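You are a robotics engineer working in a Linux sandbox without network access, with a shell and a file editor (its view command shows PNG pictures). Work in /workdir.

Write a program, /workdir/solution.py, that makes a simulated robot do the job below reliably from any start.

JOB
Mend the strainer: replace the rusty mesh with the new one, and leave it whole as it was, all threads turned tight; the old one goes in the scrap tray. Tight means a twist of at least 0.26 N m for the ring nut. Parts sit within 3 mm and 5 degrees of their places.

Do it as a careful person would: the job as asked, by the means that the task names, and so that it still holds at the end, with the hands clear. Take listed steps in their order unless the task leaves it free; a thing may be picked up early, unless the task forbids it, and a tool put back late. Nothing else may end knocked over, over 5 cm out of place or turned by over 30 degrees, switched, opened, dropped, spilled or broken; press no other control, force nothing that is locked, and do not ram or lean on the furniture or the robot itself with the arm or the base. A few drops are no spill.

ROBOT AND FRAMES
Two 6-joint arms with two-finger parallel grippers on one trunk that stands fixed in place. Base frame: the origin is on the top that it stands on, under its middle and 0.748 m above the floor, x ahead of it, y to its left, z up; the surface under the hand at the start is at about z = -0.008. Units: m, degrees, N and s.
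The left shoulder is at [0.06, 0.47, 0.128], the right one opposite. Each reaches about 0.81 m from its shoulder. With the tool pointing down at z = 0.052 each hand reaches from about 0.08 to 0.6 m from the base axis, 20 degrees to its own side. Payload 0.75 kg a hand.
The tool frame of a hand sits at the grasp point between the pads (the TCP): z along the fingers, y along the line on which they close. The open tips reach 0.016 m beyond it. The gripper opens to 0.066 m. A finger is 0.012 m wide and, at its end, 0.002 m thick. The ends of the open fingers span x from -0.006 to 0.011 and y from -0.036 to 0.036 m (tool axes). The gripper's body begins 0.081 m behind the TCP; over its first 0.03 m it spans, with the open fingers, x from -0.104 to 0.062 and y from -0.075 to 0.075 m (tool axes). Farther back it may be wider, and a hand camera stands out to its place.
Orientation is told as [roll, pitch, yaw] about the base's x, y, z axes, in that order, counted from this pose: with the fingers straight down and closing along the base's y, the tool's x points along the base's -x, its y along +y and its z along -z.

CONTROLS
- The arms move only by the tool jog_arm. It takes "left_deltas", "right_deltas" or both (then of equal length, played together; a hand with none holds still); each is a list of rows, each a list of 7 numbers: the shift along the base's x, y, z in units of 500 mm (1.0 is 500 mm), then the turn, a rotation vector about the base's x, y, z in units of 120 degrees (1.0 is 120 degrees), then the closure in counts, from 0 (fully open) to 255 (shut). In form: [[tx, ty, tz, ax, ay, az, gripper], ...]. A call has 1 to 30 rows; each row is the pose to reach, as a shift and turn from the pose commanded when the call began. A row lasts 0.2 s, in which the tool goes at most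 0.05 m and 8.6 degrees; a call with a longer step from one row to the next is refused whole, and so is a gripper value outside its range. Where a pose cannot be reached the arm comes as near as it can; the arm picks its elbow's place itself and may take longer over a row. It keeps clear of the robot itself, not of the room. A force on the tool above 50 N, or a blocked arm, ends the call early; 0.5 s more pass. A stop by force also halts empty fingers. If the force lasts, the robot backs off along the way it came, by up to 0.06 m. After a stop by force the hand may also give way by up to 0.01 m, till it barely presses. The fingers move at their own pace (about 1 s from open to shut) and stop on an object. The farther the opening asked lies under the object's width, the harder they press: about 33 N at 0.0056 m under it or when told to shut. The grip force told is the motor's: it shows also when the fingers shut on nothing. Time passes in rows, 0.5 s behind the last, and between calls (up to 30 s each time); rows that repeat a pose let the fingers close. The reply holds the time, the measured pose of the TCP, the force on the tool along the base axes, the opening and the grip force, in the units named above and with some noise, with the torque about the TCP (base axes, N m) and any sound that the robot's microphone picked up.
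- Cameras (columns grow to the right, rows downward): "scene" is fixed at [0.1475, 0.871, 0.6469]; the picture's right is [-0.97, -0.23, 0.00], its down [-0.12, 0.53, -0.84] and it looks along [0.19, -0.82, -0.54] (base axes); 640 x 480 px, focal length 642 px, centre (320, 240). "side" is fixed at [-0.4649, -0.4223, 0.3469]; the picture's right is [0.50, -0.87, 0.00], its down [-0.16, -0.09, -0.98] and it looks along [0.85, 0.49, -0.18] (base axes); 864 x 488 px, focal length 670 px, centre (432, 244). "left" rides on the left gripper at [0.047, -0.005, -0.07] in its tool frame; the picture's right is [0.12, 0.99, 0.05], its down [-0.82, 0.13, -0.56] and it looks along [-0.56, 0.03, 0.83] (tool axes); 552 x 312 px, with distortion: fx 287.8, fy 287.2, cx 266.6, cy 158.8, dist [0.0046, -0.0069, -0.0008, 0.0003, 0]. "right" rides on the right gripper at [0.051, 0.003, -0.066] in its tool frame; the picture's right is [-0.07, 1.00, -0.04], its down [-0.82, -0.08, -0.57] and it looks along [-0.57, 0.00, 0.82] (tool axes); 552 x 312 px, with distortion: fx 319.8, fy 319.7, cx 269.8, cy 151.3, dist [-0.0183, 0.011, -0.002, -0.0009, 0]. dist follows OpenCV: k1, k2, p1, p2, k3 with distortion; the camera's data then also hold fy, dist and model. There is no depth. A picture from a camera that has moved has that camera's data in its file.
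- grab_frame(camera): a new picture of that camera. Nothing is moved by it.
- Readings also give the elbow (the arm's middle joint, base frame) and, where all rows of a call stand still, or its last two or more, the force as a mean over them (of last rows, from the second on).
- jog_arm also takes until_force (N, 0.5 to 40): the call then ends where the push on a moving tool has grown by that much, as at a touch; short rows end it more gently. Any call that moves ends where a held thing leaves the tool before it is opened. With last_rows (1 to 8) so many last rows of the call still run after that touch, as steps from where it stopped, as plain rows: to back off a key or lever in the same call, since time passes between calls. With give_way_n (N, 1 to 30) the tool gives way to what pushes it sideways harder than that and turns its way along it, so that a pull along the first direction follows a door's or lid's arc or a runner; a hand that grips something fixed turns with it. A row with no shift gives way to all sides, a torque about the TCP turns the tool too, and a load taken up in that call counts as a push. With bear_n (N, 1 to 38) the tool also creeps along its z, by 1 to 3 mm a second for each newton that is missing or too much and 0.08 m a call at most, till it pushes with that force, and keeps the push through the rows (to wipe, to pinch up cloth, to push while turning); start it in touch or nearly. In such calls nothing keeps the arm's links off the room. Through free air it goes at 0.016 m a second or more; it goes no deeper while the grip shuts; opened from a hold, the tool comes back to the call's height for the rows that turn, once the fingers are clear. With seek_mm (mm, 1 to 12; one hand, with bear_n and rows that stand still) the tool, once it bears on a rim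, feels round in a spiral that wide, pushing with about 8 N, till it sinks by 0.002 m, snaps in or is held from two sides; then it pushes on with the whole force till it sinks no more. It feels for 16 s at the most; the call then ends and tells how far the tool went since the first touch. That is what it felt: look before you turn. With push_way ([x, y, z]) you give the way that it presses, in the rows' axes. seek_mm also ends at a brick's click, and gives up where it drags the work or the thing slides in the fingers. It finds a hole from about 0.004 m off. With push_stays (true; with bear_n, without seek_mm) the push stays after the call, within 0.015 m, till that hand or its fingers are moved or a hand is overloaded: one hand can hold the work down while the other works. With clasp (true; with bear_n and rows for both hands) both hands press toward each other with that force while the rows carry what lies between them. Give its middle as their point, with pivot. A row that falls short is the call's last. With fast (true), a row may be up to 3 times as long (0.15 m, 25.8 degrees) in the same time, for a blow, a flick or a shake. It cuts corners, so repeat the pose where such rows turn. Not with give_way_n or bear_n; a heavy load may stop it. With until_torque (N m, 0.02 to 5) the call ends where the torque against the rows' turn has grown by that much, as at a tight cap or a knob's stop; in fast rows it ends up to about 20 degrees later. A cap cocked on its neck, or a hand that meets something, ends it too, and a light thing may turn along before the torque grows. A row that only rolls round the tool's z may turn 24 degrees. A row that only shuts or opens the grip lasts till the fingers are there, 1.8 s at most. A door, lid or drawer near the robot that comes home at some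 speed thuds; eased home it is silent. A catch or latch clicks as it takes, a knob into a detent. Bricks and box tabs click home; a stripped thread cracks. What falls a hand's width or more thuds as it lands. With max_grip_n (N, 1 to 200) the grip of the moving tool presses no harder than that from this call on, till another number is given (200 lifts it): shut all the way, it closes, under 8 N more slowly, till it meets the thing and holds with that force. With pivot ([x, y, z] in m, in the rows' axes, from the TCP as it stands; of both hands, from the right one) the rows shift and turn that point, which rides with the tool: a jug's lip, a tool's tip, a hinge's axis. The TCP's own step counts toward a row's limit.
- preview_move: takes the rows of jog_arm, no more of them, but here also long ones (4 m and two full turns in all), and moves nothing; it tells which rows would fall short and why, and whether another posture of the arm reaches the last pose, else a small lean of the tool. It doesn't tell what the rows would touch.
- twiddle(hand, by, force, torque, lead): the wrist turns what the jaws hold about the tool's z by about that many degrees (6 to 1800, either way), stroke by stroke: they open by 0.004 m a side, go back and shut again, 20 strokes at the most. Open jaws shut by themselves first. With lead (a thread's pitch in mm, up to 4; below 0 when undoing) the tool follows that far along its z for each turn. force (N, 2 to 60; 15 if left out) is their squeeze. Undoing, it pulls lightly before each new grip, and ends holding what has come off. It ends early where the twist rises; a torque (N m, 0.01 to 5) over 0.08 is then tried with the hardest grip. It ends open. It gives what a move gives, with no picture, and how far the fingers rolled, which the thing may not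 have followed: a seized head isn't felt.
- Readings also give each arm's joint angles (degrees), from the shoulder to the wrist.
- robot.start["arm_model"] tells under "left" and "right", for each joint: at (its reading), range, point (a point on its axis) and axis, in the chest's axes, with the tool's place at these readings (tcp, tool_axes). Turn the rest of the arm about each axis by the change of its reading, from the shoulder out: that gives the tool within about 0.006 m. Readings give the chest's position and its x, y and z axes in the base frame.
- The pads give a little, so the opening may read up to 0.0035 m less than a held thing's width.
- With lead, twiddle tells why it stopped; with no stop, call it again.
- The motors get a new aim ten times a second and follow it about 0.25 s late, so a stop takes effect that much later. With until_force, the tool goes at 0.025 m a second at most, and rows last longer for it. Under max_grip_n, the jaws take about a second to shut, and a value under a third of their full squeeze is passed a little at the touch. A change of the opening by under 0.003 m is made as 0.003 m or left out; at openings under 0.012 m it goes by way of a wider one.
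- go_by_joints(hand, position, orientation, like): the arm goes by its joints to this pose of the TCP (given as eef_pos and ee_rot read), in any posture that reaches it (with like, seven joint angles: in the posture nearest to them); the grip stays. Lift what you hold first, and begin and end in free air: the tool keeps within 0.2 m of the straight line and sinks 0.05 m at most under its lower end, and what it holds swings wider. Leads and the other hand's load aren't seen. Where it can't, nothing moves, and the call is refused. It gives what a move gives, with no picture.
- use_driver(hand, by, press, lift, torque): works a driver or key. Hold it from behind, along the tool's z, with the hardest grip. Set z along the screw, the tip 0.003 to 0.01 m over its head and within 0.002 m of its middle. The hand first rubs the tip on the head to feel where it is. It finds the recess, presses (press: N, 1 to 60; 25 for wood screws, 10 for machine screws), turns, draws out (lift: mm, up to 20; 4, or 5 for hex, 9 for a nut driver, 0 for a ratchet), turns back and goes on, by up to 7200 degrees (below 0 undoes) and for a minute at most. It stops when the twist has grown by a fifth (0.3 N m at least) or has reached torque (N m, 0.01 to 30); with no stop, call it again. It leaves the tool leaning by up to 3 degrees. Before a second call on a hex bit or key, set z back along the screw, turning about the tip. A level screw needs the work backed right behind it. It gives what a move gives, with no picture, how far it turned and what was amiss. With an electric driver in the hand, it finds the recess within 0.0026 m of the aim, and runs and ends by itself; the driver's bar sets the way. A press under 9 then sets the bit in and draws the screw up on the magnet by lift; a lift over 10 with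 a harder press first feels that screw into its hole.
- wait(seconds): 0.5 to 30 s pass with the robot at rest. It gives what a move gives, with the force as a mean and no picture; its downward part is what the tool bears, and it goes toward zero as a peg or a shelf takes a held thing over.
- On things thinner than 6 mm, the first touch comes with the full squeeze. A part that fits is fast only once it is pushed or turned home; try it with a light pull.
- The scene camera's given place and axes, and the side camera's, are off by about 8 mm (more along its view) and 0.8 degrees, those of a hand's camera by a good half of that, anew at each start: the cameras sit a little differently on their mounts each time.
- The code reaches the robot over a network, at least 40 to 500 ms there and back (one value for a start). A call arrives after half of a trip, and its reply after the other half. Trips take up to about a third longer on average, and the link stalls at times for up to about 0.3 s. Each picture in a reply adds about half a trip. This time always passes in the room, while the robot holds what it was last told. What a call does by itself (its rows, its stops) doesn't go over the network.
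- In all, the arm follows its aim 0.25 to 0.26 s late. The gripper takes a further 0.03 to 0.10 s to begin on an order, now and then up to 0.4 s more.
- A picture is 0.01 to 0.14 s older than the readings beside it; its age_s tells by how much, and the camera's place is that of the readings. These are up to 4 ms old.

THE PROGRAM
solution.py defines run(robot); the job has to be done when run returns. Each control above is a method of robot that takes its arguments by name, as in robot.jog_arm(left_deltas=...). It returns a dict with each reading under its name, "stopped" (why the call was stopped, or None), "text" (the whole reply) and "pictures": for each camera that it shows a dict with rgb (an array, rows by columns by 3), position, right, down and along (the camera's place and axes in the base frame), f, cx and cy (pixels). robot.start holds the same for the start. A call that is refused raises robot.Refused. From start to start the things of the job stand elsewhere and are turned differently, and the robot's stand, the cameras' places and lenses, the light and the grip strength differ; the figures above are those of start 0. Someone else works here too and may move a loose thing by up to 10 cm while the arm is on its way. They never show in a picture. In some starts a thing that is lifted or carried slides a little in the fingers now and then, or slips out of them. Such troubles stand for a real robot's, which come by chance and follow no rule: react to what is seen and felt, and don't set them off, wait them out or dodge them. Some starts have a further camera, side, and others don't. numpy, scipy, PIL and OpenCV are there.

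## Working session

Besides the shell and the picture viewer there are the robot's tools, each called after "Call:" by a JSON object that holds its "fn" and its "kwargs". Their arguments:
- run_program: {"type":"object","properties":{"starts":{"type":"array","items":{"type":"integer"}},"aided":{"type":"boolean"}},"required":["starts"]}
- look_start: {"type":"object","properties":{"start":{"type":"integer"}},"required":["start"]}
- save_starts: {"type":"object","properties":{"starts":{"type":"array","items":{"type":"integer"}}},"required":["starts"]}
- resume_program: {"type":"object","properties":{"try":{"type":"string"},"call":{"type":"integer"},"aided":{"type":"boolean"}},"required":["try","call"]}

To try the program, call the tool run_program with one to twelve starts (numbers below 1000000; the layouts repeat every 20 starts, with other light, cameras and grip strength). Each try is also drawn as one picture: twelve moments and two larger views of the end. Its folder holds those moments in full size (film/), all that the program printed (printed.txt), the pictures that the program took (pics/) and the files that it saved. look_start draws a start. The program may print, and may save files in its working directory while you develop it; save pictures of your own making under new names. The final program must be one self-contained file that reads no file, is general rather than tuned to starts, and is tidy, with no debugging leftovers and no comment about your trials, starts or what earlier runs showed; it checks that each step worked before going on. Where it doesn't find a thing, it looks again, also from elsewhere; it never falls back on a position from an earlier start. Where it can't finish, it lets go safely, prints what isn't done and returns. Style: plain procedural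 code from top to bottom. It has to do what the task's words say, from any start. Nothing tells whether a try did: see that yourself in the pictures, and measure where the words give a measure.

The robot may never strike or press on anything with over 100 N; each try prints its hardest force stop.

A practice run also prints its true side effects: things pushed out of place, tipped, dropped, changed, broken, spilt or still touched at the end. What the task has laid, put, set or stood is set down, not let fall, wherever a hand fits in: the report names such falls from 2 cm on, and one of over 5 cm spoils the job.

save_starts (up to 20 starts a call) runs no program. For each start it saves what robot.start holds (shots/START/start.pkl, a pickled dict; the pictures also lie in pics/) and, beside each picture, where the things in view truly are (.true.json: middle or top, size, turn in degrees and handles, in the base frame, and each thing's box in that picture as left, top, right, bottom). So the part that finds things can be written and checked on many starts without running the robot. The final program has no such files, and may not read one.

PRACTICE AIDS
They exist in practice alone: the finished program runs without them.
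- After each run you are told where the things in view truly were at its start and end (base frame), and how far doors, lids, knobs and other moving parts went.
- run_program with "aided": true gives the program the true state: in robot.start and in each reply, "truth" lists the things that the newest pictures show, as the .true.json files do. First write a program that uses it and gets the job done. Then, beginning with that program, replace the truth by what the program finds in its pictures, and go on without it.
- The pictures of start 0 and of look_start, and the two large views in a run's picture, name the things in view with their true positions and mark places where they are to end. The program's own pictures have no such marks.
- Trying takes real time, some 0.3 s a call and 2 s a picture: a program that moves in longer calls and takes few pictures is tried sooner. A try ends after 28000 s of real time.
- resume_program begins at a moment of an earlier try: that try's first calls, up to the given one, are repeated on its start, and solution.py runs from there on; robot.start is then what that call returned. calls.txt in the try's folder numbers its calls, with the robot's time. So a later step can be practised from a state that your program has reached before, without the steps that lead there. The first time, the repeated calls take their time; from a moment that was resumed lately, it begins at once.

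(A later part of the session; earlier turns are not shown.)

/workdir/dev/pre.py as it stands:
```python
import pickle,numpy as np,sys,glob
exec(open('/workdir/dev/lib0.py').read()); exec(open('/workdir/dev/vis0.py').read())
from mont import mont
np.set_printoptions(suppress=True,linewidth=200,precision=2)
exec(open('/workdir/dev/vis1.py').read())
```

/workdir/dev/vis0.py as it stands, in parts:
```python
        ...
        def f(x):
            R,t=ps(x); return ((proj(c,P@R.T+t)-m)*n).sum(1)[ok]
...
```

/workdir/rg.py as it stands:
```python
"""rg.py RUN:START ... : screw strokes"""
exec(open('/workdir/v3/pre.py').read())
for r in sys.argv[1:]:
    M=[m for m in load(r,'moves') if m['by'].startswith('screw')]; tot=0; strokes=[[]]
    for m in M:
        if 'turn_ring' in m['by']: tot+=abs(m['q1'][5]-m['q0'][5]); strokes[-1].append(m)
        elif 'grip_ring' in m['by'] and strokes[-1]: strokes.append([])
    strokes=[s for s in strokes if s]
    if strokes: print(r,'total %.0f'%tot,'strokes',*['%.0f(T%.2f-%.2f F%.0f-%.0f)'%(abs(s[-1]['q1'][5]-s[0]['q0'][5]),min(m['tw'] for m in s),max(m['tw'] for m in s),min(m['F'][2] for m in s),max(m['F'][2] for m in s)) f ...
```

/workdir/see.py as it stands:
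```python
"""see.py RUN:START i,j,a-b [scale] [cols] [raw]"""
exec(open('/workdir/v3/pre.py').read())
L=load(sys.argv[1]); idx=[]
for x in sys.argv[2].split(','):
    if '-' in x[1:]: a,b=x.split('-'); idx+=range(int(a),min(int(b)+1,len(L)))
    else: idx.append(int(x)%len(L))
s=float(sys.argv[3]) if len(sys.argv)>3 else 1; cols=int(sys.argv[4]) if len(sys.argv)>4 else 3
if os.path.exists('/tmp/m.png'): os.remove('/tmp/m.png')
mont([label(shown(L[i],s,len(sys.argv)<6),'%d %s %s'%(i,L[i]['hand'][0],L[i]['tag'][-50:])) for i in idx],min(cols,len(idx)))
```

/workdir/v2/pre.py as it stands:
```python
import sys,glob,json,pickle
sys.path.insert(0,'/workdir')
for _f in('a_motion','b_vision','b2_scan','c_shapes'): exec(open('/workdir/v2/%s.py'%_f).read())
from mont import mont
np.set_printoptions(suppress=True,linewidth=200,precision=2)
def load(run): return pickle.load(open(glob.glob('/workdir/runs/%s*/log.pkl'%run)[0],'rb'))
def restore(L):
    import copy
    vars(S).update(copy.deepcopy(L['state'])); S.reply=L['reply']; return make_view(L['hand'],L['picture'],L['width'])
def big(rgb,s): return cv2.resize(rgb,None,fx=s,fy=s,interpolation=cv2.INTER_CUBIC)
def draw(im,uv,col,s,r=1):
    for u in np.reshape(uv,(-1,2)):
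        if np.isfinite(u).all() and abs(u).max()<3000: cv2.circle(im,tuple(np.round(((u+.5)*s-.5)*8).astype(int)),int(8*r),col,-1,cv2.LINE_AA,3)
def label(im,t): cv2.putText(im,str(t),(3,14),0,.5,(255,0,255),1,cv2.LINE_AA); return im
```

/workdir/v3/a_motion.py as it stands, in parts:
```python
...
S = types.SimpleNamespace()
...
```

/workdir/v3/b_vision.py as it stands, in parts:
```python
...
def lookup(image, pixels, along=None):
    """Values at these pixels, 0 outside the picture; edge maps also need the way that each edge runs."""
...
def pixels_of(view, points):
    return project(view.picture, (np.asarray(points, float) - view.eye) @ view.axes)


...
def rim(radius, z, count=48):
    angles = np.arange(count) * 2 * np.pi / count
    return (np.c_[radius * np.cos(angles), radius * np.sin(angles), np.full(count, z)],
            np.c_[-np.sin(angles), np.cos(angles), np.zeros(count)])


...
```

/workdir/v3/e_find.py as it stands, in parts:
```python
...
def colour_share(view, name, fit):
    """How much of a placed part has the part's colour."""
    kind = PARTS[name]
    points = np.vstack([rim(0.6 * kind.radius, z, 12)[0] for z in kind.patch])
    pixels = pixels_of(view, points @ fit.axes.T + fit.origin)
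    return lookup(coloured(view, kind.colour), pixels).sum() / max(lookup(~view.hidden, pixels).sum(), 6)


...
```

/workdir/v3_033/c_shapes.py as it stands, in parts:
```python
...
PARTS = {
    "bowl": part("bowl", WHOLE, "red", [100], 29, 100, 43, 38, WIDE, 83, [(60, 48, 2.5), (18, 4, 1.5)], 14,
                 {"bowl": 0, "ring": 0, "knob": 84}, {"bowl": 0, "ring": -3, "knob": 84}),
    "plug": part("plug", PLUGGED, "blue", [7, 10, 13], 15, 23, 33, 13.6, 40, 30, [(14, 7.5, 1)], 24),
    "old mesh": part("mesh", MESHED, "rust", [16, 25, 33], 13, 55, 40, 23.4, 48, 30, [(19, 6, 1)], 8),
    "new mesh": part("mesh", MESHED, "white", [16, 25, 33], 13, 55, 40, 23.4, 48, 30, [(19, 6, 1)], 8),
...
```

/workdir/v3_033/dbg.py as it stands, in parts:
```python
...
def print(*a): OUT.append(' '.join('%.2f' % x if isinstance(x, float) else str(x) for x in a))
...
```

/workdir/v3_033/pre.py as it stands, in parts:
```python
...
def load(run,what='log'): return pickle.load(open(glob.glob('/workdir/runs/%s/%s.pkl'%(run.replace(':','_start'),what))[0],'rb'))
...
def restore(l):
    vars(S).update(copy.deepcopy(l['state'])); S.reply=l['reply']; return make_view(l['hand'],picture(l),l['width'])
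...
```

Call:
{"fn": "run_program", "kwargs": {"starts": [1005,2006,3007,4008,5010,6011,7014,8015,9002,10013], "aided": true}}

```text
start 1005: the program ran to its end; ended at 834 s after 586 calls; force stops 0; side effects: none; picture: runs/034_start1005/film.png
truly, at the start (base frame, m): new mesh middle [0.122, -0.185, 0.028], turned 155.0 degrees; swirl plug middle [0.2, 0.042, 0.105], turned -102.0 degrees; strainer bowl middle [0.2, 0.042, 0.098], turned -102.0 degrees; ring nut middle [0.2, 0.042, 0.057], turned -102.0 degrees; drain knob middle [0.2, 0.042, 0.142], turned -102.0 degrees; rusty mesh middle [0.2, 0.042, 0.074], turned -102.0 degrees; scrap top [0.28, -0.145, 0.005], turned 17.0 degrees; scrap tray middle [0.28, -0.145, 0.012], turned 17.0 degrees; strainer head middle [0.2, 0.042, 0.031], turned -102.0 degrees; strainer board middle [0.263, 0.028, -0.003], turned -102.0 degrees; teal t-shirt middle [0.506, -0.204, 0.025], its own corners (two of the hem, then the upper outer ends) [[0.585, -0.216, -0.006], [0.512, -0.209, -0.006], [0.479, -0.097, -0.006], [0.543, -0.291, -0.006]], the middle of its top edge [0.429, -0.163, -0.002], 20% lying open; strainer leaflet middle [0.584, 0.165, 0.125], turned -106.0 degrees; folded teal t-shirt middle [0.41, -0.473, 0.028], turned 78.0 degrees; folded teal t-shirt middle [0.409, -0.468, 0.007], turned 77.0 degrees; linen tray middle [0.41, -0.47, -0.001], turned 78.0 degrees
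truly, at the end (base frame, m): new mesh middle [0.189, 0.06, 0.074], turned 57.0 degrees; swirl plug middle [0.189, 0.06, 0.105], turned -107.0 degrees; strainer bowl middle [0.188, 0.061, 0.098], turned -122.0 degrees; ring nut middle [0.188, 0.061, 0.057], turned -91.0 degrees; drain knob middle [0.188, 0.061, 0.142], turned -122.0 degrees; rusty mesh middle [0.279, -0.136, 0.032], turned 148.0 degrees; scrap top [0.276, -0.137, 0.005], turned 17.0 degrees; scrap tray middle [0.276, -0.137, 0.012], turned 17.0 degrees; folded teal t-shirt middle [0.41, -0.473, 0.028], turned 78.0 degrees; folded teal t-shirt middle [0.409, -0.468, 0.007], turned 77.0 degrees; linen tray middle [0.41, -0.47, -0.001], turned 78.0 degrees; strainer head middle [0.188, 0.061, 0.031], turned -108.0 degrees; teal t-shirt middle [0.506, -0.204, 0.025], its own corners (two of the hem, then the upper outer ends) [[0.585, -0.216, -0.006], [0.512, -0.209, -0.006], [0.479, -0.097, -0.006], [0.543, -0.291, -0.006]], the middle of its top edge [0.429, -0.163, -0.002], 20% lying open; strainer board middle [0.26, 0.036, -0.003], turned -103.0 degrees; strainer leaflet middle [0.584, 0.165, 0.125], turned -106.0 degrees
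 steps 11 t 834.0 L 109 M 477

start 2006: the program ran to its end; ended at 792 s after 643 calls; force stops 0; side effects: none; picture: runs/034_start2006/film.png
truly, at the start (base frame, m): new mesh middle [0.178, -0.024, 0.031], turned -104.0 degrees; swirl plug middle [0.236, 0.073, 0.107], turned -76.0 degrees; strainer bowl middle [0.236, 0.073, 0.101], turned -76.0 degrees; ring nut middle [0.236, 0.073, 0.06], turned -76.0 degrees; drain knob middle [0.236, 0.073, 0.145], turned -76.0 degrees; rusty mesh middle [0.236, 0.073, 0.077], turned -76.0 degrees; scrap top [0.267, -0.151, 0.007], turned 50.0 degrees; scrap tray middle [0.267, -0.151, 0.014], turned 50.0 degrees; strainer head middle [0.236, 0.073, 0.033], turned -76.0 degrees; strainer board middle [0.292, 0.062, -0.001], turned -90.0 degrees; strainer leaflet middle [0.592, 0.289, 0.128], turned -93.0 degrees; teal t-shirt middle [0.58, -0.11, 0.027], its own corners (two of the hem, then the upper outer ends) [[0.659, -0.105, -0.003], [0.587, -0.114, -0.003], [0.53, -0.012, -0.004], [0.636, -0.186, -0.004]], the middle of its top edge [0.496, -0.088, 0.0], 20% lying open
truly, at the end (base frame, m): new mesh middle [0.225, 0.085, 0.077], turned -114.0 degrees; swirl plug middle [0.226, 0.085, 0.107], turned -81.0 degrees; strainer bowl middle [0.225, 0.085, 0.101], turned -71.0 degrees; ring nut middle [0.225, 0.086, 0.059], turned -100.0 degrees; drain knob middle [0.225, 0.085, 0.145], turned -71.0 degrees; rusty mesh middle [0.269, -0.143, 0.035], turned 153.0 degrees; scrap top [0.267, -0.15, 0.007], turned 50.0 degrees; scrap tray middle [0.267, -0.15, 0.014], turned 50.0 degrees; strainer head middle [0.225, 0.086, 0.033], turned -84.0 degrees; strainer board middle [0.292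, 0.063, -0.001], turned -90.0 degrees; folded teal t-shirt middle [0.546, -0.394, 0.03], turned 91.0 degrees; folded teal t-shirt middle [0.544, -0.389, 0.009], turned 90.0 degrees; strainer leaflet middle [0.592, 0.289, 0.128], turned -93.0 degrees; linen tray middle [0.546, -0.391, 0.001], turned 90.0 degrees
 steps 11 t 791.4 L 112 M 531

start 3007: the program ran to its end; ended at 886 s after 639 calls; force stops 0; side effects: none; picture: runs/034_start3007/film.png
truly, at the start (base frame, m): new mesh middle [0.131, -0.065, 0.033], turned -40.0 degrees; swirl plug middle [0.205, 0.088, 0.11], turned -102.0 degrees; strainer bowl middle [0.205, 0.088, 0.103], turned -102.0 degrees; ring nut middle [0.205, 0.088, 0.062], turned -102.0 degrees; drain knob middle [0.205, 0.088, 0.147], turned -102.0 degrees; rusty mesh middle [0.205, 0.088, 0.079], turned -102.0 degrees; scrap top [0.311, -0.107, 0.01], turned 92.0 degrees; scrap tray middle [0.311, -0.107, 0.017], turned 92.0 degrees; strainer head middle [0.205, 0.088, 0.036], turned -102.0 degrees; strainer board middle [0.259, 0.076, 0.002], turned -91.0 degrees; strainer leaflet middle [0.534, 0.332, 0.13], turned -91.0 degrees; teal t-shirt middle [0.544, -0.102, 0.03], its own corners (two of the hem, then the upper outer ends) [[0.623, -0.098, -0.001], [0.551, -0.105, -0.001], [0.496, -0.003, -0.001], [0.598, -0.179, -0.001]], the middle of its top edge [0.46, -0.078, 0.003], 20% lying open
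truly, at the end (base frame, m): new mesh middle [0.194, 0.095, 0.079], turned -84.0 degrees; swirl plug middle [0.194, 0.095, 0.11], turned -111.0 degrees; strainer bowl middle [0.194, 0.095, 0.103], turned -112.0 degrees; ring nut middle [0.194, 0.095, 0.062], turned -138.0 degrees; drain knob middle [0.194, 0.095, 0.147], turned -112.0 degrees; rusty mesh middle [0.313, -0.103, 0.037], turned 151.0 degrees; scrap top [0.311, -0.106, 0.01], turned 92.0 degrees; strainer head middle [0.194, 0.095, 0.036], turned -111.0 degrees; scrap tray middle [0.311, -0.106, 0.017], turned 92.0 degrees; strainer board middle [0.259, 0.076, 0.002], turned -91.0 degrees; strainer leaflet middle [0.534, 0.332, 0.13], turned -91.0 degrees; folded teal t-shirt middle [0.504, -0.385, 0.033], turned 90.0 degrees; folded teal t-shirt middle [0.503, -0.38, 0.012], turned 89.0 degrees; linen tray middle [0.504, -0.382, 0.004], turned 89.0 degrees
 steps 11 t 886.2 L 107 M 532

start 4008: the program ran to its end; ended at 886 s after 682 calls; force stops 0; side effects: none; picture: runs/034_start4008/film.png
truly, at the start (base frame, m): new mesh middle [0.106, -0.172, 0.03], turned 66.0 degrees; swirl plug middle [0.171, -0.037, 0.107], turned -83.0 degrees; strainer bowl middle [0.171, -0.037, 0.1], turned -83.0 degrees; ring nut middle [0.171, -0.037, 0.059], turned -83.0 degrees; drain knob middle [0.171, -0.037, 0.144], turned -83.0 degrees; rusty mesh middle [0.171, -0.037, 0.076], turned -83.0 degrees; scrap top [0.24, -0.212, 0.007], turned -80.0 degrees; scrap tray middle [0.24, -0.212, 0.014], turned -80.0 degrees; strainer leaflet middle [0.511, 0.221, 0.127], turned -88.0 degrees; folded teal t-shirt middle [0.536, -0.446, 0.03], turned 97.0 degrees; teal t-shirt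 middle [0.541, -0.16, 0.027], its own corners (two of the hem, then the upper outer ends) [[0.619, -0.147, -0.004], [0.548, -0.163, -0.004], [0.481, -0.068, -0.004], [0.604, -0.231, -0.004]], the middle of its top edge [0.455, -0.147, 0.0], 20% lying open; strainer head middle [0.171, -0.037, 0.033], turned -83.0 degrees; folded teal t-shirt middle [0.534, -0.441, 0.009], turned 96.0 degrees; linen tray middle [0.536, -0.443, 0.001], turned 96.0 degrees
truly, at the end (base frame, m): new mesh middle [0.17, -0.047, 0.076], turned -11.0 degrees; swirl plug middle [0.171, -0.047, 0.107], turned -84.0 degrees; strainer bowl middle [0.171, -0.047, 0.1], turned -85.0 degrees; ring nut middle [0.171, -0.047, 0.059], turned -48.0 degrees; drain knob middle [0.171, -0.047, 0.144], turned -85.0 degrees; rusty mesh middle [0.239, -0.218, 0.034], turned 144.0 degrees; scrap top [0.24, -0.214, 0.007], turned -80.0 degrees; scrap tray middle [0.24, -0.214, 0.014], turned -80.0 degrees; strainer leaflet middle [0.511, 0.221, 0.127], turned -88.0 degrees; strainer head middle [0.171, -0.047, 0.033], turned -85.0 degrees; strainer board middle [0.236, -0.021, -0.001], turned -83.0 degrees; folded teal t-shirt middle [0.536, -0.446, 0.03], turned 97.0 degrees; folded teal t-shirt middle [0.534, -0.441, 0.009], turned 96.0 degrees; linen tray middle [0.536, -0.443, 0.001], turned 96.0 degrees; teal t-shirt middle [0.541, -0.16, 0.027], its own corners (two of the hem, then the upper outer ends) [[0.619, -0.147, -0.004], [0.548, -0.163, -0.004], [0.481, -0.068, -0.004], [0.604, -0.231, -0.004]], the middle of its top edge [0.455, -0.147, 0.0], 20% lying open
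 steps 11 t 886.0 L 109 M 573

start 5010: the program ran to its end; ended at 735 s after 245 calls; force stops 0; side effects: none; picture: runs/034_start5010/film.png
truly, at the start (base frame, m): new mesh middle [0.241, -0.088, 0.026], turned 146.0 degrees; swirl plug middle [0.22, 0.069, 0.102], turned -92.0 degrees; strainer bowl middle [0.22, 0.069, 0.096], turned -92.0 degrees; ring nut middle [0.22, 0.069, 0.054], turned -92.0 degrees; drain knob middle [0.22, 0.069, 0.139], turned -92.0 degrees; rusty mesh middle [0.22, 0.069, 0.072], turned -92.0 degrees; scrap top [0.351, -0.09, 0.002], turned -129.0 degrees; scrap tray middle [0.351, -0.09, 0.009], turned -129.0 degrees; strainer head middle [0.22, 0.069, 0.028], turned -92.0 degrees; strainer board middle [0.274, 0.079, -0.006], turned -82.0 degrees; strainer leaflet middle [0.512, 0.371, 0.123], turned -78.0 degrees; teal t-shirt middle [0.583, -0.054, 0.022], its own corners (two of the hem, then the upper outer ends) [[0.661, -0.038, -0.009], [0.59, -0.056, -0.009], [0.52, 0.037, -0.009], [0.648, -0.122, -0.009]], the middle of its top edge [0.496, -0.043, -0.005], 20% lying open
truly, at the end (base frame, m): new mesh middle [0.241, -0.088, 0.026], turned 146.0 degrees; swirl plug middle [0.22, 0.069, 0.102], turned -92.0 degrees; strainer bowl middle [0.22, 0.069, 0.096], turned -92.0 degrees; ring nut middle [0.22, 0.069, 0.054], turned -92.0 degrees; drain knob middle [0.22, 0.069, 0.139], turned -92.0 degrees; rusty mesh middle [0.22, 0.069, 0.072], turned -92.0 degrees; scrap top [0.351, -0.09, 0.002], turned -129.0 degrees; strainer leaflet middle [0.512, 0.371, 0.123], turned -78.0 degrees; strainer head middle [0.22, 0.069, 0.028], turned -92.0 degrees; strainer board middle [0.274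, 0.079, -0.006], turned -82.0 degrees; scrap tray middle [0.351, -0.09, 0.009], turned -129.0 degrees; folded teal t-shirt middle [0.586, -0.34, 0.025], turned 99.0 degrees; folded teal t-shirt middle [0.584, -0.335, 0.004], turned 97.0 degrees; linen tray middle [0.585, -0.337, -0.004], turned 98.0 degrees
Trouble: the new mesh is nowhere to be seen.
Trouble: the new mesh is nowhere to be seen.
Trouble: the new mesh is nowhere to be seen.
Trouble: the new mesh is nowhere to be seen.
Trouble: the new mesh is nowhere to be seen.
Not done: find the parts.
Not done: open the strainer.
Not done: draw the plug.
Not done: take the old mesh out.
Not done: put the old mesh in the tray.
Not done: fit the new mesh.
Not done: fit the plug.
Not done: press the plug home.
Not done: fit the bowl.
Not done: tighten the ring nut. steps 2 t 735.3 L 107 M 133

start 6011: the program ran to its end; ended at 870 s after 651 calls; force stops 0; side effects: none; picture: runs/034_start6011/film.png
truly, at the start (base frame, m): new mesh middle [0.111, -0.169, 0.03], turned 177.0 degrees; swirl plug middle [0.207, -0.016, 0.106], turned -88.0 degrees; strainer bowl middle [0.207, -0.016, 0.1], turned -88.0 degrees; ring nut middle [0.207, -0.016, 0.058], turned -88.0 degrees; drain knob middle [0.207, -0.016, 0.143], turned -88.0 degrees; rusty mesh middle [0.207, -0.016, 0.076], turned -88.0 degrees; scrap top [0.28, -0.202, 0.006], turned 89.0 degrees; scrap tray middle [0.28, -0.202, 0.013], turned 89.0 degrees; teal t-shirt middle [0.506, -0.245, 0.026], its own corners (two of the hem, then the upper outer ends) [[0.585, -0.256, -0.005], [0.512, -0.25, -0.005], [0.477, -0.139, -0.005], [0.545, -0.331, -0.005]], the middle of its top edge [0.428, -0.207, -0.001], 20% lying open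; folded teal t-shirt middle [0.416, -0.517, 0.029], turned 80.0 degrees; folded teal t-shirt middle [0.415, -0.511, 0.008], turned 78.0 degrees; linen tray middle [0.416, -0.514, 0.0], turned 79.0 degrees; strainer head middle [0.207, -0.016, 0.032], turned -88.0 degrees; strainer board middle [0.258, -0.019, -0.002], turned -101.0 degrees
truly, at the end (base frame, m): new mesh middle [0.208, -0.036, 0.076], turned 99.0 degrees; swirl plug middle [0.208, -0.036, 0.106], turned -90.0 degrees; strainer bowl middle [0.208, -0.036, 0.1], turned -89.0 degrees; ring nut middle [0.208, -0.036, 0.058], turned -118.0 degrees; drain knob middle [0.208, -0.036, 0.143], turned -89.0 degrees; rusty mesh middle [0.284, -0.21, 0.034], turned 145.0 degrees; scrap top [0.281, -0.204, 0.006], turned 89.0 degrees; scrap tray middle [0.281, -0.204, 0.013], turned 89.0 degrees; folded teal t-shirt middle [0.416, -0.517, 0.029], turned 80.0 degrees; folded teal t-shirt middle [0.415, -0.511, 0.008], turned 78.0 degrees; strainer head middle [0.208, -0.036, 0.032], turned -90.0 degrees; linen tray middle [0.416, -0.514, 0.0], turned 79.0 degrees; teal t-shirt middle [0.506, -0.245, 0.026], its own corners (two of the hem, then the upper outer ends) [[0.585, -0.256, -0.005], [0.512, -0.25, -0.005], [0.477, -0.139, -0.005], [0.545, -0.331, -0.005]], the middle of its top edge [0.428, -0.207, -0.001], 20% lying open; strainer board middle [0.258, -0.022, -0.002], turned -101.0 degrees
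 steps 11 t 870.1 L 109 M 542

start 7014: the program ran to its end; ended at 763 s after 636 calls; force stops 0; side effects: none; picture: runs/034_start7014/film.png
truly, at the start (base frame, m): new mesh middle [0.189, -0.121, 0.029], turned -48.0 degrees; swirl plug middle [0.288, -0.043, 0.105], turned -100.0 degrees; strainer bowl middle [0.288, -0.043, 0.099], turned -100.0 degrees; ring nut middle [0.288, -0.043, 0.058], turned -100.0 degrees; drain knob middle [0.288, -0.043, 0.143], turned -100.0 degrees; rusty mesh middle [0.288, -0.043, 0.075], turned -100.0 degrees; scrap top [0.384, -0.211, 0.005], turned 159.0 degrees; strainer head middle [0.288, -0.043, 0.031], turned -100.0 degrees; scrap tray middle [0.384, -0.211, 0.012], turned 159.0 degrees; strainer board middle [0.343, -0.019, -0.003], turned -93.0 degrees; teal t-shirt middle [0.619, -0.209, 0.025], its own corners (two of the hem, then the upper outer ends) [[0.698, -0.209, -0.005], [0.626, -0.213, -0.005], [0.576, -0.108, -0.006], [0.669, -0.289, -0.006]], the middle of its top edge [0.537, -0.182, -0.002], 20% lying open
truly, at the end (base frame, m): new mesh middle [0.276, -0.056, 0.075], turned -31.0 degrees; swirl plug middle [0.276, -0.057, 0.105], turned -98.0 degrees; strainer bowl middle [0.275, -0.056, 0.099], turned -94.0 degrees; ring nut middle [0.276, -0.056, 0.057], turned -123.0 degrees; drain knob middle [0.275, -0.056, 0.142], turned -94.0 degrees; rusty mesh middle [0.389, -0.218, 0.033], turned 59.0 degrees; scrap top [0.383, -0.212, 0.005], turned 159.0 degrees; scrap tray middle [0.383, -0.212, 0.012], turned 159.0 degrees; strainer head middle [0.276, -0.056, 0.031], turned -95.0 degrees; strainer board middle [0.342, -0.02, -0.003], turned -93.0 degrees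; folded teal t-shirt middle [0.566, -0.491, 0.028], turned 87.0 degrees
 steps 11 t 762.7 L 106 M 530

start 8015: the program ran to its end; ended at 913 s after 798 calls; force stops 0; side effects: none; picture: runs/034_start8015/film.png
truly, at the start (base frame, m): new mesh middle [0.097, -0.242, 0.033], turned -20.0 degrees; swirl plug middle [0.169, -0.026, 0.11], turned -98.0 degrees; strainer bowl middle [0.169, -0.026, 0.103], turned -98.0 degrees; ring nut middle [0.169, -0.026, 0.062], turned -98.0 degrees; drain knob middle [0.169, -0.026, 0.147], turned -98.0 degrees; rusty mesh middle [0.169, -0.026, 0.079], turned -98.0 degrees; scrap top [0.278, -0.201, 0.01], turned 101.0 degrees; scrap tray middle [0.278, -0.201, 0.017], turned 101.0 degrees; teal t-shirt middle [0.492, -0.25, 0.03], its own corners (two of the hem, then the upper outer ends) [[0.571, -0.257, -0.001], [0.498, -0.254, -0.001], [0.457, -0.145, -0.001], [0.534, -0.334, -0.001]], the middle of its top edge [0.412, -0.214, 0.003], 20% lying open; folded teal t-shirt middle [0.414, -0.525, 0.033], turned 82.0 degrees; folded teal t-shirt middle [0.413, -0.519, 0.012], turned 81.0 degrees; strainer board middle [0.233, -0.035, 0.002], turned -98.0 degrees; linen tray middle [0.414, -0.522, 0.004], turned 82.0 degrees; strainer head middle [0.169, -0.026, 0.036], turned -98.0 degrees
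truly, at the end (base frame, m): new mesh middle [0.172, -0.041, 0.079], turned -118.0 degrees; swirl plug middle [0.172, -0.042, 0.11], turned -106.0 degrees; strainer bowl middle [0.172, -0.041, 0.103], turned -105.0 degrees; ring nut middle [0.172, -0.041, 0.062], turned -127.0 degrees; drain knob middle [0.172, -0.041, 0.147], turned -105.0 degrees; rusty mesh middle [0.279, -0.212, 0.037], turned 140.0 degrees; scrap top [0.277, -0.203, 0.01], turned 101.0 degrees; scrap tray middle [0.277, -0.203, 0.017], turned 101.0 degrees; folded teal t-shirt middle [0.414, -0.525, 0.033], turned 82.0 degrees; strainer head middle [0.172, -0.041, 0.036], turned -105.0 degrees; teal t-shirt middle [0.492, -0.25, 0.03], its own corners (two of the hem, then the upper outer ends) [[0.571, -0.257, -0.001], [0.498, -0.254, -0.001], [0.457, -0.145, -0.001], [0.534, -0.334, -0.001]], the middle of its top edge [0.412, -0.214, 0.003], 20% lying open; folded teal t-shirt middle [0.413, -0.519, 0.012], turned 81.0 degrees; linen tray middle [0.414, -0.522, 0.004], turned 82.0 degrees; strainer board middle [0.233, -0.037, 0.002], turned -98.0 degrees; strainer leaflet middle [0.554, 0.178, 0.13], turned -100.0 degrees
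 steps 11 t 912.6 L 127 M 671

start 9002: the program ran to its end; ended at 837 s after 664 calls; force stops 0; side effects: none; picture: runs/034_start9002/film.png
truly, at the start (base frame, m): new mesh middle [0.145, 0.042, 0.03], turned 1.0 degrees; swirl plug middle [0.199, -0.047, 0.106], turned -109.0 degrees; strainer bowl middle [0.199, -0.047, 0.1], turned -109.0 degrees; ring nut middle [0.199, -0.047, 0.059], turned -109.0 degrees; drain knob middle [0.199, -0.047, 0.143], turned -109.0 degrees; rusty mesh middle [0.199, -0.047, 0.076], turned -109.0 degrees; scrap top [0.24, -0.184, 0.006], turned 173.0 degrees; scrap tray middle [0.24, -0.184, 0.013], turned 173.0 degrees; strainer head middle [0.199, -0.047, 0.032], turned -109.0 degrees; strainer board middle [0.263, -0.032, -0.002], turned -100.0 degrees; teal t-shirt middle [0.516, -0.253, 0.026], its own corners (two of the hem, then the upper outer ends) [[0.595, -0.262, -0.004], [0.522, -0.258, -0.004], [0.484, -0.148, -0.005], [0.556, -0.338, -0.005]], the middle of its top edge [0.437, -0.216, -0.001], 20% lying open; folded teal t-shirt middle [0.43, -0.526, 0.029], turned 81.0 degrees; folded teal t-shirt middle [0.43, -0.52, 0.008], turned 79.0 degrees; strainer leaflet middle [0.582, 0.11, 0.127], turned -103.0 degrees
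truly, at the end (base frame, m): new mesh middle [0.189, -0.059, 0.076], turned -126.0 degrees; swirl plug middle [0.189, -0.06, 0.106], turned -107.0 degrees; strainer bowl middle [0.189, -0.059, 0.1], turned -104.0 degrees; ring nut middle [0.189, -0.059, 0.059], turned -66.0 degrees; drain knob middle [0.189, -0.059, 0.143], turned -104.0 degrees; rusty mesh middle [0.236, -0.18, 0.034], turned 107.0 degrees; scrap top [0.239, -0.185, 0.006], turned 173.0 degrees; scrap tray middle [0.239, -0.185, 0.013], turned 173.0 degrees; strainer head middle [0.189, -0.059, 0.032], turned -105.0 degrees; folded teal t-shirt middle [0.43, -0.526, 0.029], turned 81.0 degrees; folded teal t-shirt middle [0.43, -0.52, 0.008], turned 79.0 degrees; strainer board middle [0.263, -0.033, -0.002], turned -100.0 degrees; teal t-shirt middle [0.516, -0.253, 0.026], its own corners (two of the hem, then the upper outer ends) [[0.595, -0.262, -0.004], [0.522, -0.258, -0.004], [0.484, -0.148, -0.005], [0.556, -0.338, -0.005]], the middle of its top edge [0.437, -0.216, -0.001], 20% lying open; linen tray middle [0.431, -0.523, 0.0], turned 80.0 degrees
 steps 11 t 836.7 L 105 M 559

start 10013: the program ran to its end; ended at 2812 s after 2676 calls; force stops 0; side effects: none; picture: runs/034_start10013/film.png
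truly, at the start (base frame, m): new mesh middle [0.098, 0.081, 0.031], turned 114.0 degrees; swirl plug middle [0.163, 0.027, 0.107], turned -101.0 degrees; strainer bowl middle [0.163, 0.027, 0.101], turned -101.0 degrees; ring nut middle [0.163, 0.027, 0.06], turned -101.0 degrees; drain knob middle [0.163, 0.027, 0.144], turned -101.0 degrees; rusty mesh middle [0.163, 0.027, 0.077], turned -101.0 degrees; scrap top [0.198, -0.122, 0.007], turned -160.0 degrees; teal t-shirt middle [0.478, -0.202, 0.027], its own corners (two of the hem, then the upper outer ends) [[0.556, -0.213, -0.003], [0.484, -0.207, -0.004], [0.449, -0.095, -0.004], [0.516, -0.288, -0.004]], the middle of its top edge [0.4, -0.162, 0.0], 20% lying open; scrap tray middle [0.198, -0.122, 0.014], turned -160.0 degrees; strainer leaflet middle [0.55, 0.176, 0.128], turned -102.0 degrees; strainer board middle [0.232, 0.026, -0.001], turned -101.0 degrees; strainer head middle [0.163, 0.027, 0.033], turned -101.0 degrees; folded teal t-shirt middle [0.385, -0.472, 0.03], turned 79.0 degrees; folded teal t-shirt middle [0.385, -0.467, 0.009], turned 78.0 degrees; linen tray middle [0.386, -0.469, 0.001], turned 79.0 degrees
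truly, at the end (base frame, m): new mesh middle [0.158, 0.067, 0.077], turned 110.0 degrees; swirl plug middle [0.158, 0.066, 0.107], turned -94.0 degrees; strainer bowl middle [0.158, 0.066, 0.101], turned -94.0 degrees; ring nut middle [0.157, 0.067, 0.059], turned -121.0 degrees; drain knob middle [0.158, 0.066, 0.144], turned -96.0 degrees; rusty mesh middle [0.192, -0.103, 0.035], turned 166.0 degrees; scrap top [0.193, -0.112, 0.007], turned -161.0 degrees; folded teal t-shirt middle [0.385, -0.472, 0.03], turned 79.0 degrees; folded teal t-shirt middle [0.385, -0.467, 0.009], turned 78.0 degrees; linen tray middle [0.386, -0.469, 0.001], turned 79.0 degrees; scrap tray middle [0.193, -0.112, 0.014], turned -161.0 degrees; strainer head middle [0.157, 0.067, 0.033], turned -96.0 degrees; teal t-shirt middle [0.478, -0.202, 0.027], its own corners (two of the hem, then the upper outer ends) [[0.556, -0.213, -0.003], [0.484, -0.207, -0.004], [0.449, -0.095, -0.004], [0.516, -0.288, -0.004]], the middle of its top edge [0.4, -0.162, 0.0], 20% lying open; strainer board middle [0.229, 0.037, -0.001], turned -102.0 degrees; strainer leaflet middle [0.55, 0.176, 0.128], turned -102.0 degrees
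Trouble: the ring nut does not get tight.
Trouble: the ring nut does not get tight.
Trouble: the ring nut does not get tight.
Trouble: the ring nut does not get tight. steps 11 t 2811.9 L 300 M 2372
```

```bash
cd /workdir && grep -h skew runs/034_*/out.txt; python3 see.py 034:5010 5-13 1.1 3
```

```text
skew left 3.23 [73.7 16.5 -0.9] [-1.6  4.   0.1]
skew right -1.54 [ 73.2 -13.5  -1.4] [ 0.8 -2.1  2.7]
skew left 0.02 [69.  22.2  0.9] [-0.2 -0.  -1.5]
skew right 0.45 [ 71.7 -19.6   0.3] [0.6 0.4 2.7]
skew left -0.27 [68.9 30.8 -0.5] [-0.4 -0.6  0.9]
skew right 1.54 [ 68.8 -28.5  -1.1] [0.3 2.1 0.4]
skew left 5.77 [69.6 28.  -3.4] [-2.8  7.1  0. ]
skew right 0.59 [ 67.7 -22.2   0.6] [0.1 0.7 0.6]
skew left -2.69 [73.7 17.9 -0.9] [-1.3 -4.1  0.4]
skew right -2.21 [ 73.7 -14.8  -2.3] [-1.2 -2.7 -0.3]
skew left 0.05 [69.4 26.2  0.1] [-0.2  0.  -0.2]
skew right 1.13 [ 69.  -26.   -1.1] [0.4 1.4 0.7]
skew left 0.05 [69.7 27.5  0.3] [0.4 0.2 0.1]
skew right -0.21 [ 70.3 -23.9  -2. ] [-0.2 -0.2  0.7]
skew left 0.18 [70.6 27.5 -0.5] [0.5 0.4 0.9]
skew right 0.14 [ 69.9 -25.8  -3.9] [0.3 0.1 0.8]
skew left 0.13 [70.2 25.3 -1.2] [0.2 0.3 0.6]
skew right -0.01 [ 68.5 -25.7  -2.5] [-0.2  0.1  0.8]
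skew left -0.40 [70.6 25.5 -0.5] [ 0.3 -0.5  0.8]
skew right -0.03 [ 69.7 -29.   -4.3] [-0.  -0.   0.7]
skew left -0.36 [73.  20.7 -1.8] [-1.  -0.8  0.8]
skew right 2.81 [ 72.1 -22.9  -1.5] [ 0.4  3.8 -0.8]
skew left 0.13 [65.4 35.8 -3.2] [-1.3 -0.5  1. ]
skew right -0.69 [ 67.  -35.2  -2.2] [-1.1 -0.5  0.4]
skew left 1.87 [74.1 14.4  0.6] [-2.4  2.1 -0. ]
skew right -1.72 [ 74.6 -17.2   0.1] [-1.7 -2.  -0.4]
skew left -1.65 [71.4 20.7 -1.7] [-1.2 -2.7  0.2]
skew right -4.29 [ 71.4 -22.4  -1.7] [-3.  -5.1  0.8]
```

View /tmp/m.png

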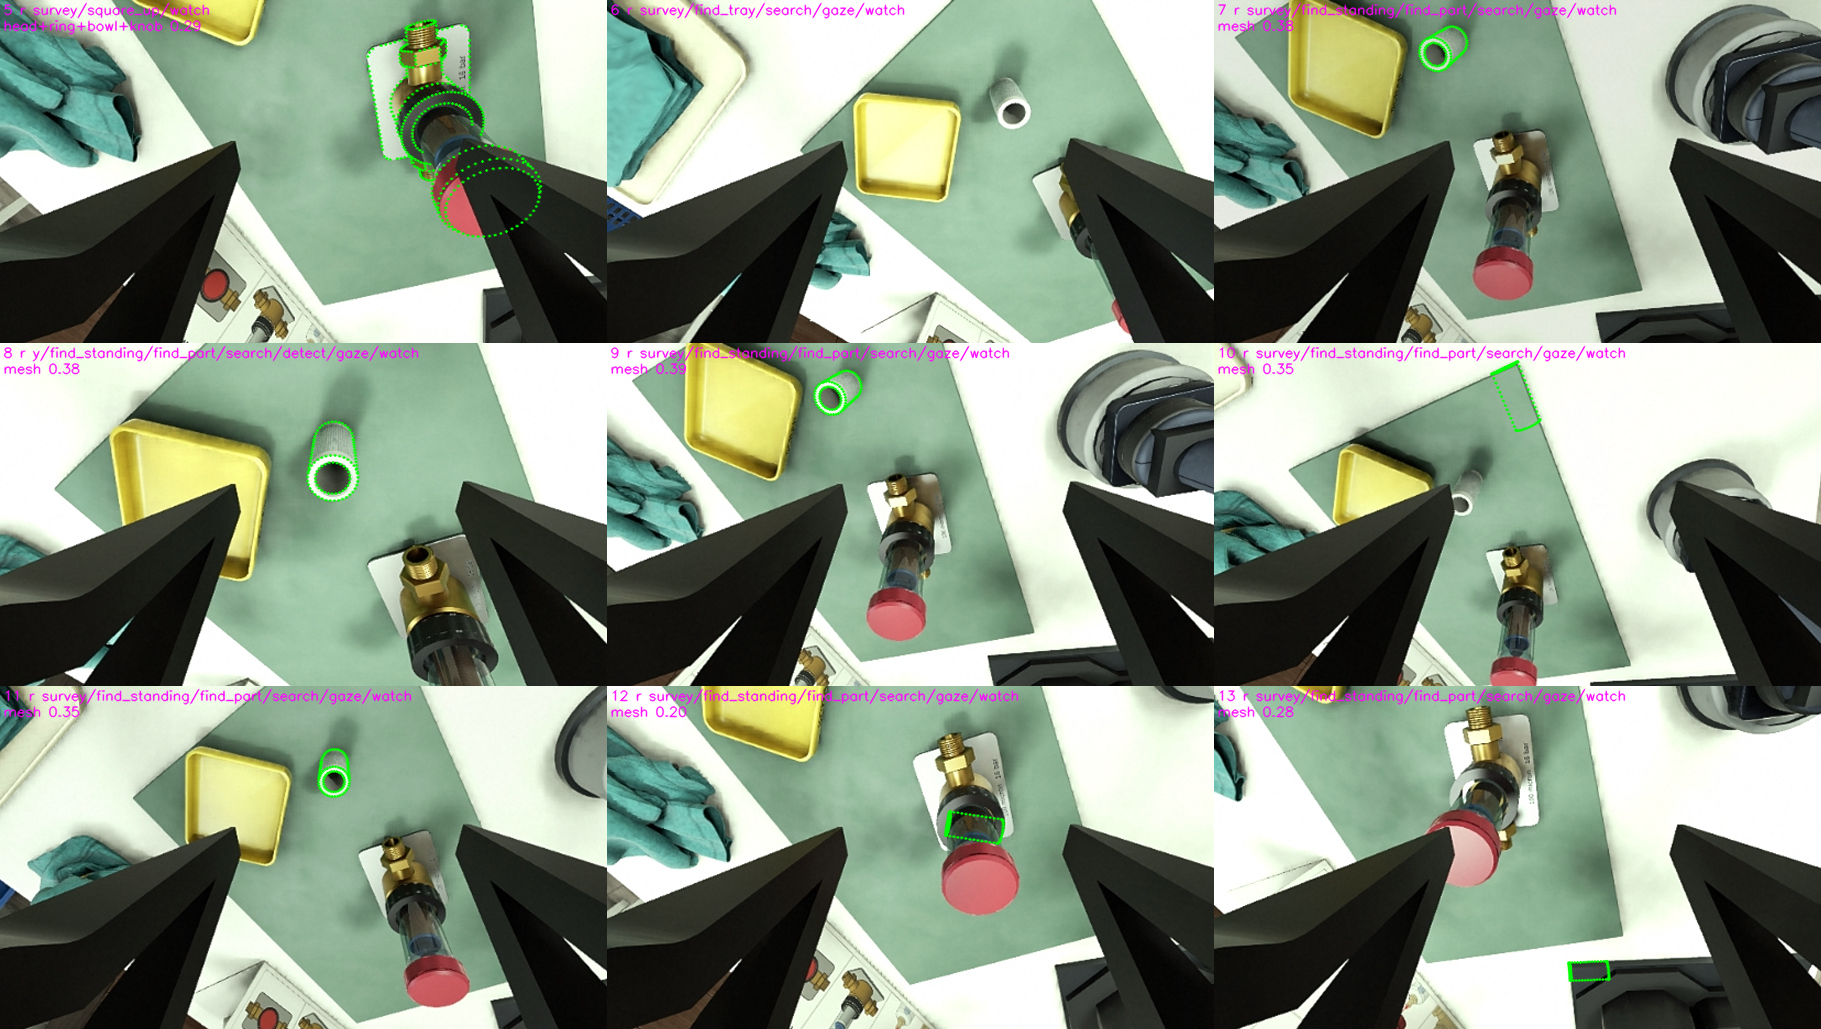

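```bash
cd /workdir && cat > /tmp/a.py <<'E'
exec(open('/workdir/v3/pre.py').read())
np.set_printoptions(precision=2)
L=load('034:5010')
for j in (7,8):
    l=L[j]; v=restore(l); f=max(l['fits'],key=lambda f:f['score']); f=types.SimpleNamespace(**f)
    print(j,f.score,f.seen,colour_share(v,'new mesh',f),S.white['right'].ravel(),f.origin)
    kind=PARTS['new mesh']
    points = np.vstack([rim(0.6 * kind.radius, z, 12)[0] for z in kind.patch])
    px = pixels_of(v, points @ f.axes.T + f.origin)
    for t in v.tints: print(lookup(t,px))
E
python3 /tmp/a.py
```

```text
7 0.38246771553966485 1.0 0.4444444444444444 [-0.    0.01  5.56] [233.16 -79.04   0.4 ]
[-0.06 -0.06 -0.05 -0.08 -0.11 -0.11 -0.11 -0.11 -0.11 -0.11 -0.08 -0.05 -0.06 -0.05 -0.07 -0.05 -0.09 -0.1  -0.1  -0.1  -0.1  -0.09 -0.05 -0.06 -0.05 -0.06 -0.06 -0.06 -0.06 -0.08 -0.08 -0.08 -0.08
 -0.06 -0.05 -0.07]
[0.09 0.12 0.06 0.08 0.1  0.1  0.1  0.1  0.1  0.1  0.09 0.06 0.13 0.12 0.12 0.06 0.09 0.09 0.09 0.09 0.09 0.1  0.07 0.11 0.12 0.12 0.13 0.07 0.08 0.08 0.09 0.09 0.09 0.08 0.06 0.14]
[-1.11 -1.57 -0.36 -0.4  -0.54 -0.55 -0.56 -0.6  -0.6  -0.57 -0.45 -0.31 -1.44 -1.53 -1.45 -0.28 -0.46 -0.51 -0.51 -0.53 -0.54 -0.5  -0.26 -1.09 -1.15 -1.17 -1.37 -0.6  -0.33 -0.41 -0.47 -0.45 -0.45
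 -0.33 -0.34 -1.32]
8 0.3828828199854437 1.0 0.3055555555555556 [-0.    0.01  5.56] [235.82 -80.29   0.2 ]
[-0.08 -0.01 -0.03 -0.02 -0.05 -0.1  -0.11 -0.11 -0.12 -0.13 -0.16 -0.16 -0.01 -0.05 -0.05 -0.05 -0.03 -0.07 -0.1  -0.11 -0.11 -0.13 -0.15 -0.12 -0.04 -0.07 -0.05 -0.05 -0.07 -0.03 -0.07 -0.1  -0.1
 -0.12 -0.11 -0.03]
[0.11 0.02 0.04 0.02 0.08 0.1  0.1  0.1  0.1  0.13 0.15 0.13 0.02 0.12 0.14 0.16 0.04 0.09 0.1  0.09 0.1  0.12 0.13 0.14 0.06 0.13 0.14 0.14 0.13 0.04 0.09 0.1  0.09 0.12 0.13 0.05]
[-0.39 -0.05 -0.72 -0.21 -0.21 -0.38 -0.4  -0.43 -0.5  -0.55 -0.64 -0.62 -0.04 -1.33 -1.92 -2.24 -0.2  -0.26 -0.38 -0.4  -0.44 -0.54 -0.6  -0.53 -0.51 -1.31 -1.61 -1.86 -1.33 -0.06 -0.28 -0.37 -0.36
 -0.5  -0.5  -0.13]
```

Call:
{"fn": "save_starts", "kwargs": {"starts": [100,101,102,103,104,105,106,107,108,109,110,111,112,113,114,115,116,117,118,5010]}}

```text
shots/100: start.pkl, pics/000_scene.true.json, pics/000_right.true.json, pics/000_left.true.json, pics/000_side.true.json
shots/101: start.pkl, pics/000_scene.true.json, pics/000_right.true.json, pics/000_left.true.json, pics/000_side.true.json
shots/102: start.pkl, pics/000_scene.true.json, pics/000_right.true.json, pics/000_left.true.json, pics/000_side.true.json
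shots/103: start.pkl, pics/000_scene.true.json, pics/000_right.true.json, pics/000_left.true.json, pics/000_side.true.json
shots/104: start.pkl, pics/000_scene.true.json, pics/000_right.true.json, pics/000_left.true.json, pics/000_side.true.json
shots/105: start.pkl, pics/000_scene.true.json, pics/000_right.true.json, pics/000_left.true.json, pics/000_side.true.json
shots/106: start.pkl, pics/000_scene.true.json, pics/000_right.true.json, pics/000_left.true.json, pics/000_side.true.json
shots/107: start.pkl, pics/000_scene.true.json, pics/000_right.true.json, pics/000_left.true.json, pics/000_side.true.json
shots/108: start.pkl, pics/000_scene.true.json, pics/000_right.true.json, pics/000_left.true.json, pics/000_side.true.json
shots/109: start.pkl, pics/000_scene.true.json, pics/000_right.true.json, pics/000_left.true.json, pics/000_side.true.json
shots/110: start.pkl, pics/000_scene.true.json, pics/000_right.true.json, pics/000_left.true.json, pics/000_side.true.json
shots/111: start.pkl, pics/000_scene.true.json, pics/000_right.true.json, pics/000_left.true.json, pics/000_side.true.json
shots/112: start.pkl, pics/000_scene.true.json, pics/000_right.true.json, pics/000_left.true.json, pics/000_side.true.json
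shots/113: start.pkl, pics/000_scene.true.json, pics/000_right.true.json, pics/000_left.true.json, pics/000_side.true.json
shots/114: start.pkl, pics/000_scene.true.json, pics/000_right.true.json, pics/000_left.true.json, pics/000_side.true.json
shots/115: start.pkl, pics/000_scene.true.json, pics/000_right.true.json, pics/000_left.true.json, pics/000_side.true.json
shots/116: start.pkl, pics/000_scene.true.json, pics/000_right.true.json, pics/000_left.true.json, pics/000_side.true.json
shots/117: start.pkl, pics/000_scene.true.json, pics/000_right.true.json, pics/000_left.true.json, pics/000_side.true.json
shots/118: start.pkl, pics/000_scene.true.json, pics/000_right.true.json, pics/000_left.true.json, pics/000_side.true.json
shots/5010: start.pkl, pics/000_scene.true.json, pics/000_right.true.json, pics/000_left.true.json, pics/000_side.true.json
```

```bash
cd /workdir && grep -E "^(tight|grip|palm|#9|Trouble)" runs/034_start10013/out.txt | sed -n '7,50p' | cut -c1-100; python3 rg.py 034:10013 | cut -c1-900
```

```text
#9 screw t 603.00 L 93 M 406
palm [ 0.1  0.  76.9]
grip [ 0.3 -0.4 -0.4] 2.04
grip [ 0.  -0.7  0.1] 1.31
grip [ 0.2 -0.1 -0.2] 0.57
grip [ 0.2 -0.6  0. ] -0.32
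grip [ 0.8 -0.6 -0.6] -0.83
grip [-0.1 -0.3 -0.6] -0.85
tight 0.26 0.05 0.42 2.90 8.60
tight 0.33 0.05 0.41 2.20 14.40
tight 0.40 0.05 0.40 1.60 17.50
tight 0.44 0.05 0.38 0.30 22.00
grip [-0.3  0.5  0.3] -1.50
grip [ 0.7  0.2 -0.5] -1.48
grip [ 0.9  0.4 -0.2] -1.15
grip [-0.2 -0.7  0.3] -0.89
tight 0.33 0.05 0.37 0.70 14.20
grip [-0.1 -0.7 -0.1] -1.19
grip [ 0.  -0.5  0.3] -1.34
grip [0.1 0.8 0.3] -1.00
tight 0.34 0.05 0.36 1.00 17.40
grip [-0.3 -1.3 -0.5] -1.16
grip [-0.  -0.3 -0.7] -1.18
grip [ 0.2 -0.   0.6] -1.04
tight 0.30 0.05 0.35 1.30 17.40
grip [-0.3 -0.5  0.1] -0.53
grip [-0.1  0.5  0. ] -0.47
Trouble: the ring nut does not get tight.
palm [-0.6 -1.  76.6]
grip [0.7 0.2 0.1] -0.55
tight 0.30 0.05 0.42 3.30 1.10
tight 0.27 0.05 0.41 2.50 16.50
tight 0.38 0.05 0.40 2.20 13.70
tight 0.44 0.05 0.38 0.40 18.30
grip [-0.9 -0.1  0.2] -0.71
grip [-0.2  0.8  0.1] -0.60
grip [-0.5 -0.6 -0.2] -0.51
grip [-0.2 -0.4  0.4] -0.71
grip [ 0.2  0.4 -0.2] -0.58
grip [-0.1 -1.2 -0.4] -0.52
grip [-0.3  0.3  0.1] -0.45
tight 0.39 0.05 0.37 0.90 15.40
grip [0.1 0.3 0.1] -0.32
grip [ 0.4 -1.4 -0.1] -0.24
034:10013 total 1398 strokes 305(T0.01-0.08 F-0-13) 304(T0.05-0.06 F2-8) 305(T-0.00-0.10 F1-11) 146(T0.00-0.11 F2-14) 120(T0.02-0.26 F4-15) 6(T0.32-0.45 F7-19) 3(T0.06-0.19 F10-13) 3(T0.04-0.09 F12-16) 5(T-0.00-0.20 F10-16) 5(T0.12-0.33 F12-17) 5(T0.03-0.18 F10-17) 3(T-0.10-0.26 F12-17) 5(T0.02-0.41 F12-16) 5(T0.08-0.31 F11-15) 2(T0.12-0.16 F8-10) 3(T0.04-0.36 F14-16) 3(T0.17-0.25 F8-15) 4(T0.10-0.31 F8-17) 6(T0.32-0.51 F1-19) 5(T0.05-0.30 F12-16) 4(T-0.02-0.26 F12-15) 4(T0.08-0.12 F9-12) 4(T0.13-0.23 F9-18) 4(T0.05-0.19 F10-14) 3(T0.06-0.19 F10-17) 4(T0.10-0.38 F10-17) 2(T0.08-0.12 F6-12) 4(T0.16-0.23 F8-17) 5(T0.06-0.30 F11-16) 4(T0.08-0.33 F9-17) 4(T0.10-0.35 F8-15) 3(T0.09-0.14 F11-16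) 3(T0.08-0.23 F8-17) 4(T0.02-0.19 F11-14) 3(T0.05-0.18 F10-16) 3(T0.14-0.24 F12-14) 6(T0.34-0.54 F2-23) 2(T0.12-0.18 F13-14) 4(T0.05-0.30 F9-16) 3(T0.04-0.41 F13-17) 4(T0.09-0.44 F9-17) 3(T0.11-0.22 F10
   end 148:0.21/16 147:0.25/17 149:0.17/11 147:0.22/14 146:0.31/15 145:0.42/18 149:0.07/12 148:0.19/13 146:0.24/15 145:0.40/13 149:0.02/9 148:0.23/10 147:0.39/13 146:0.48/16
```

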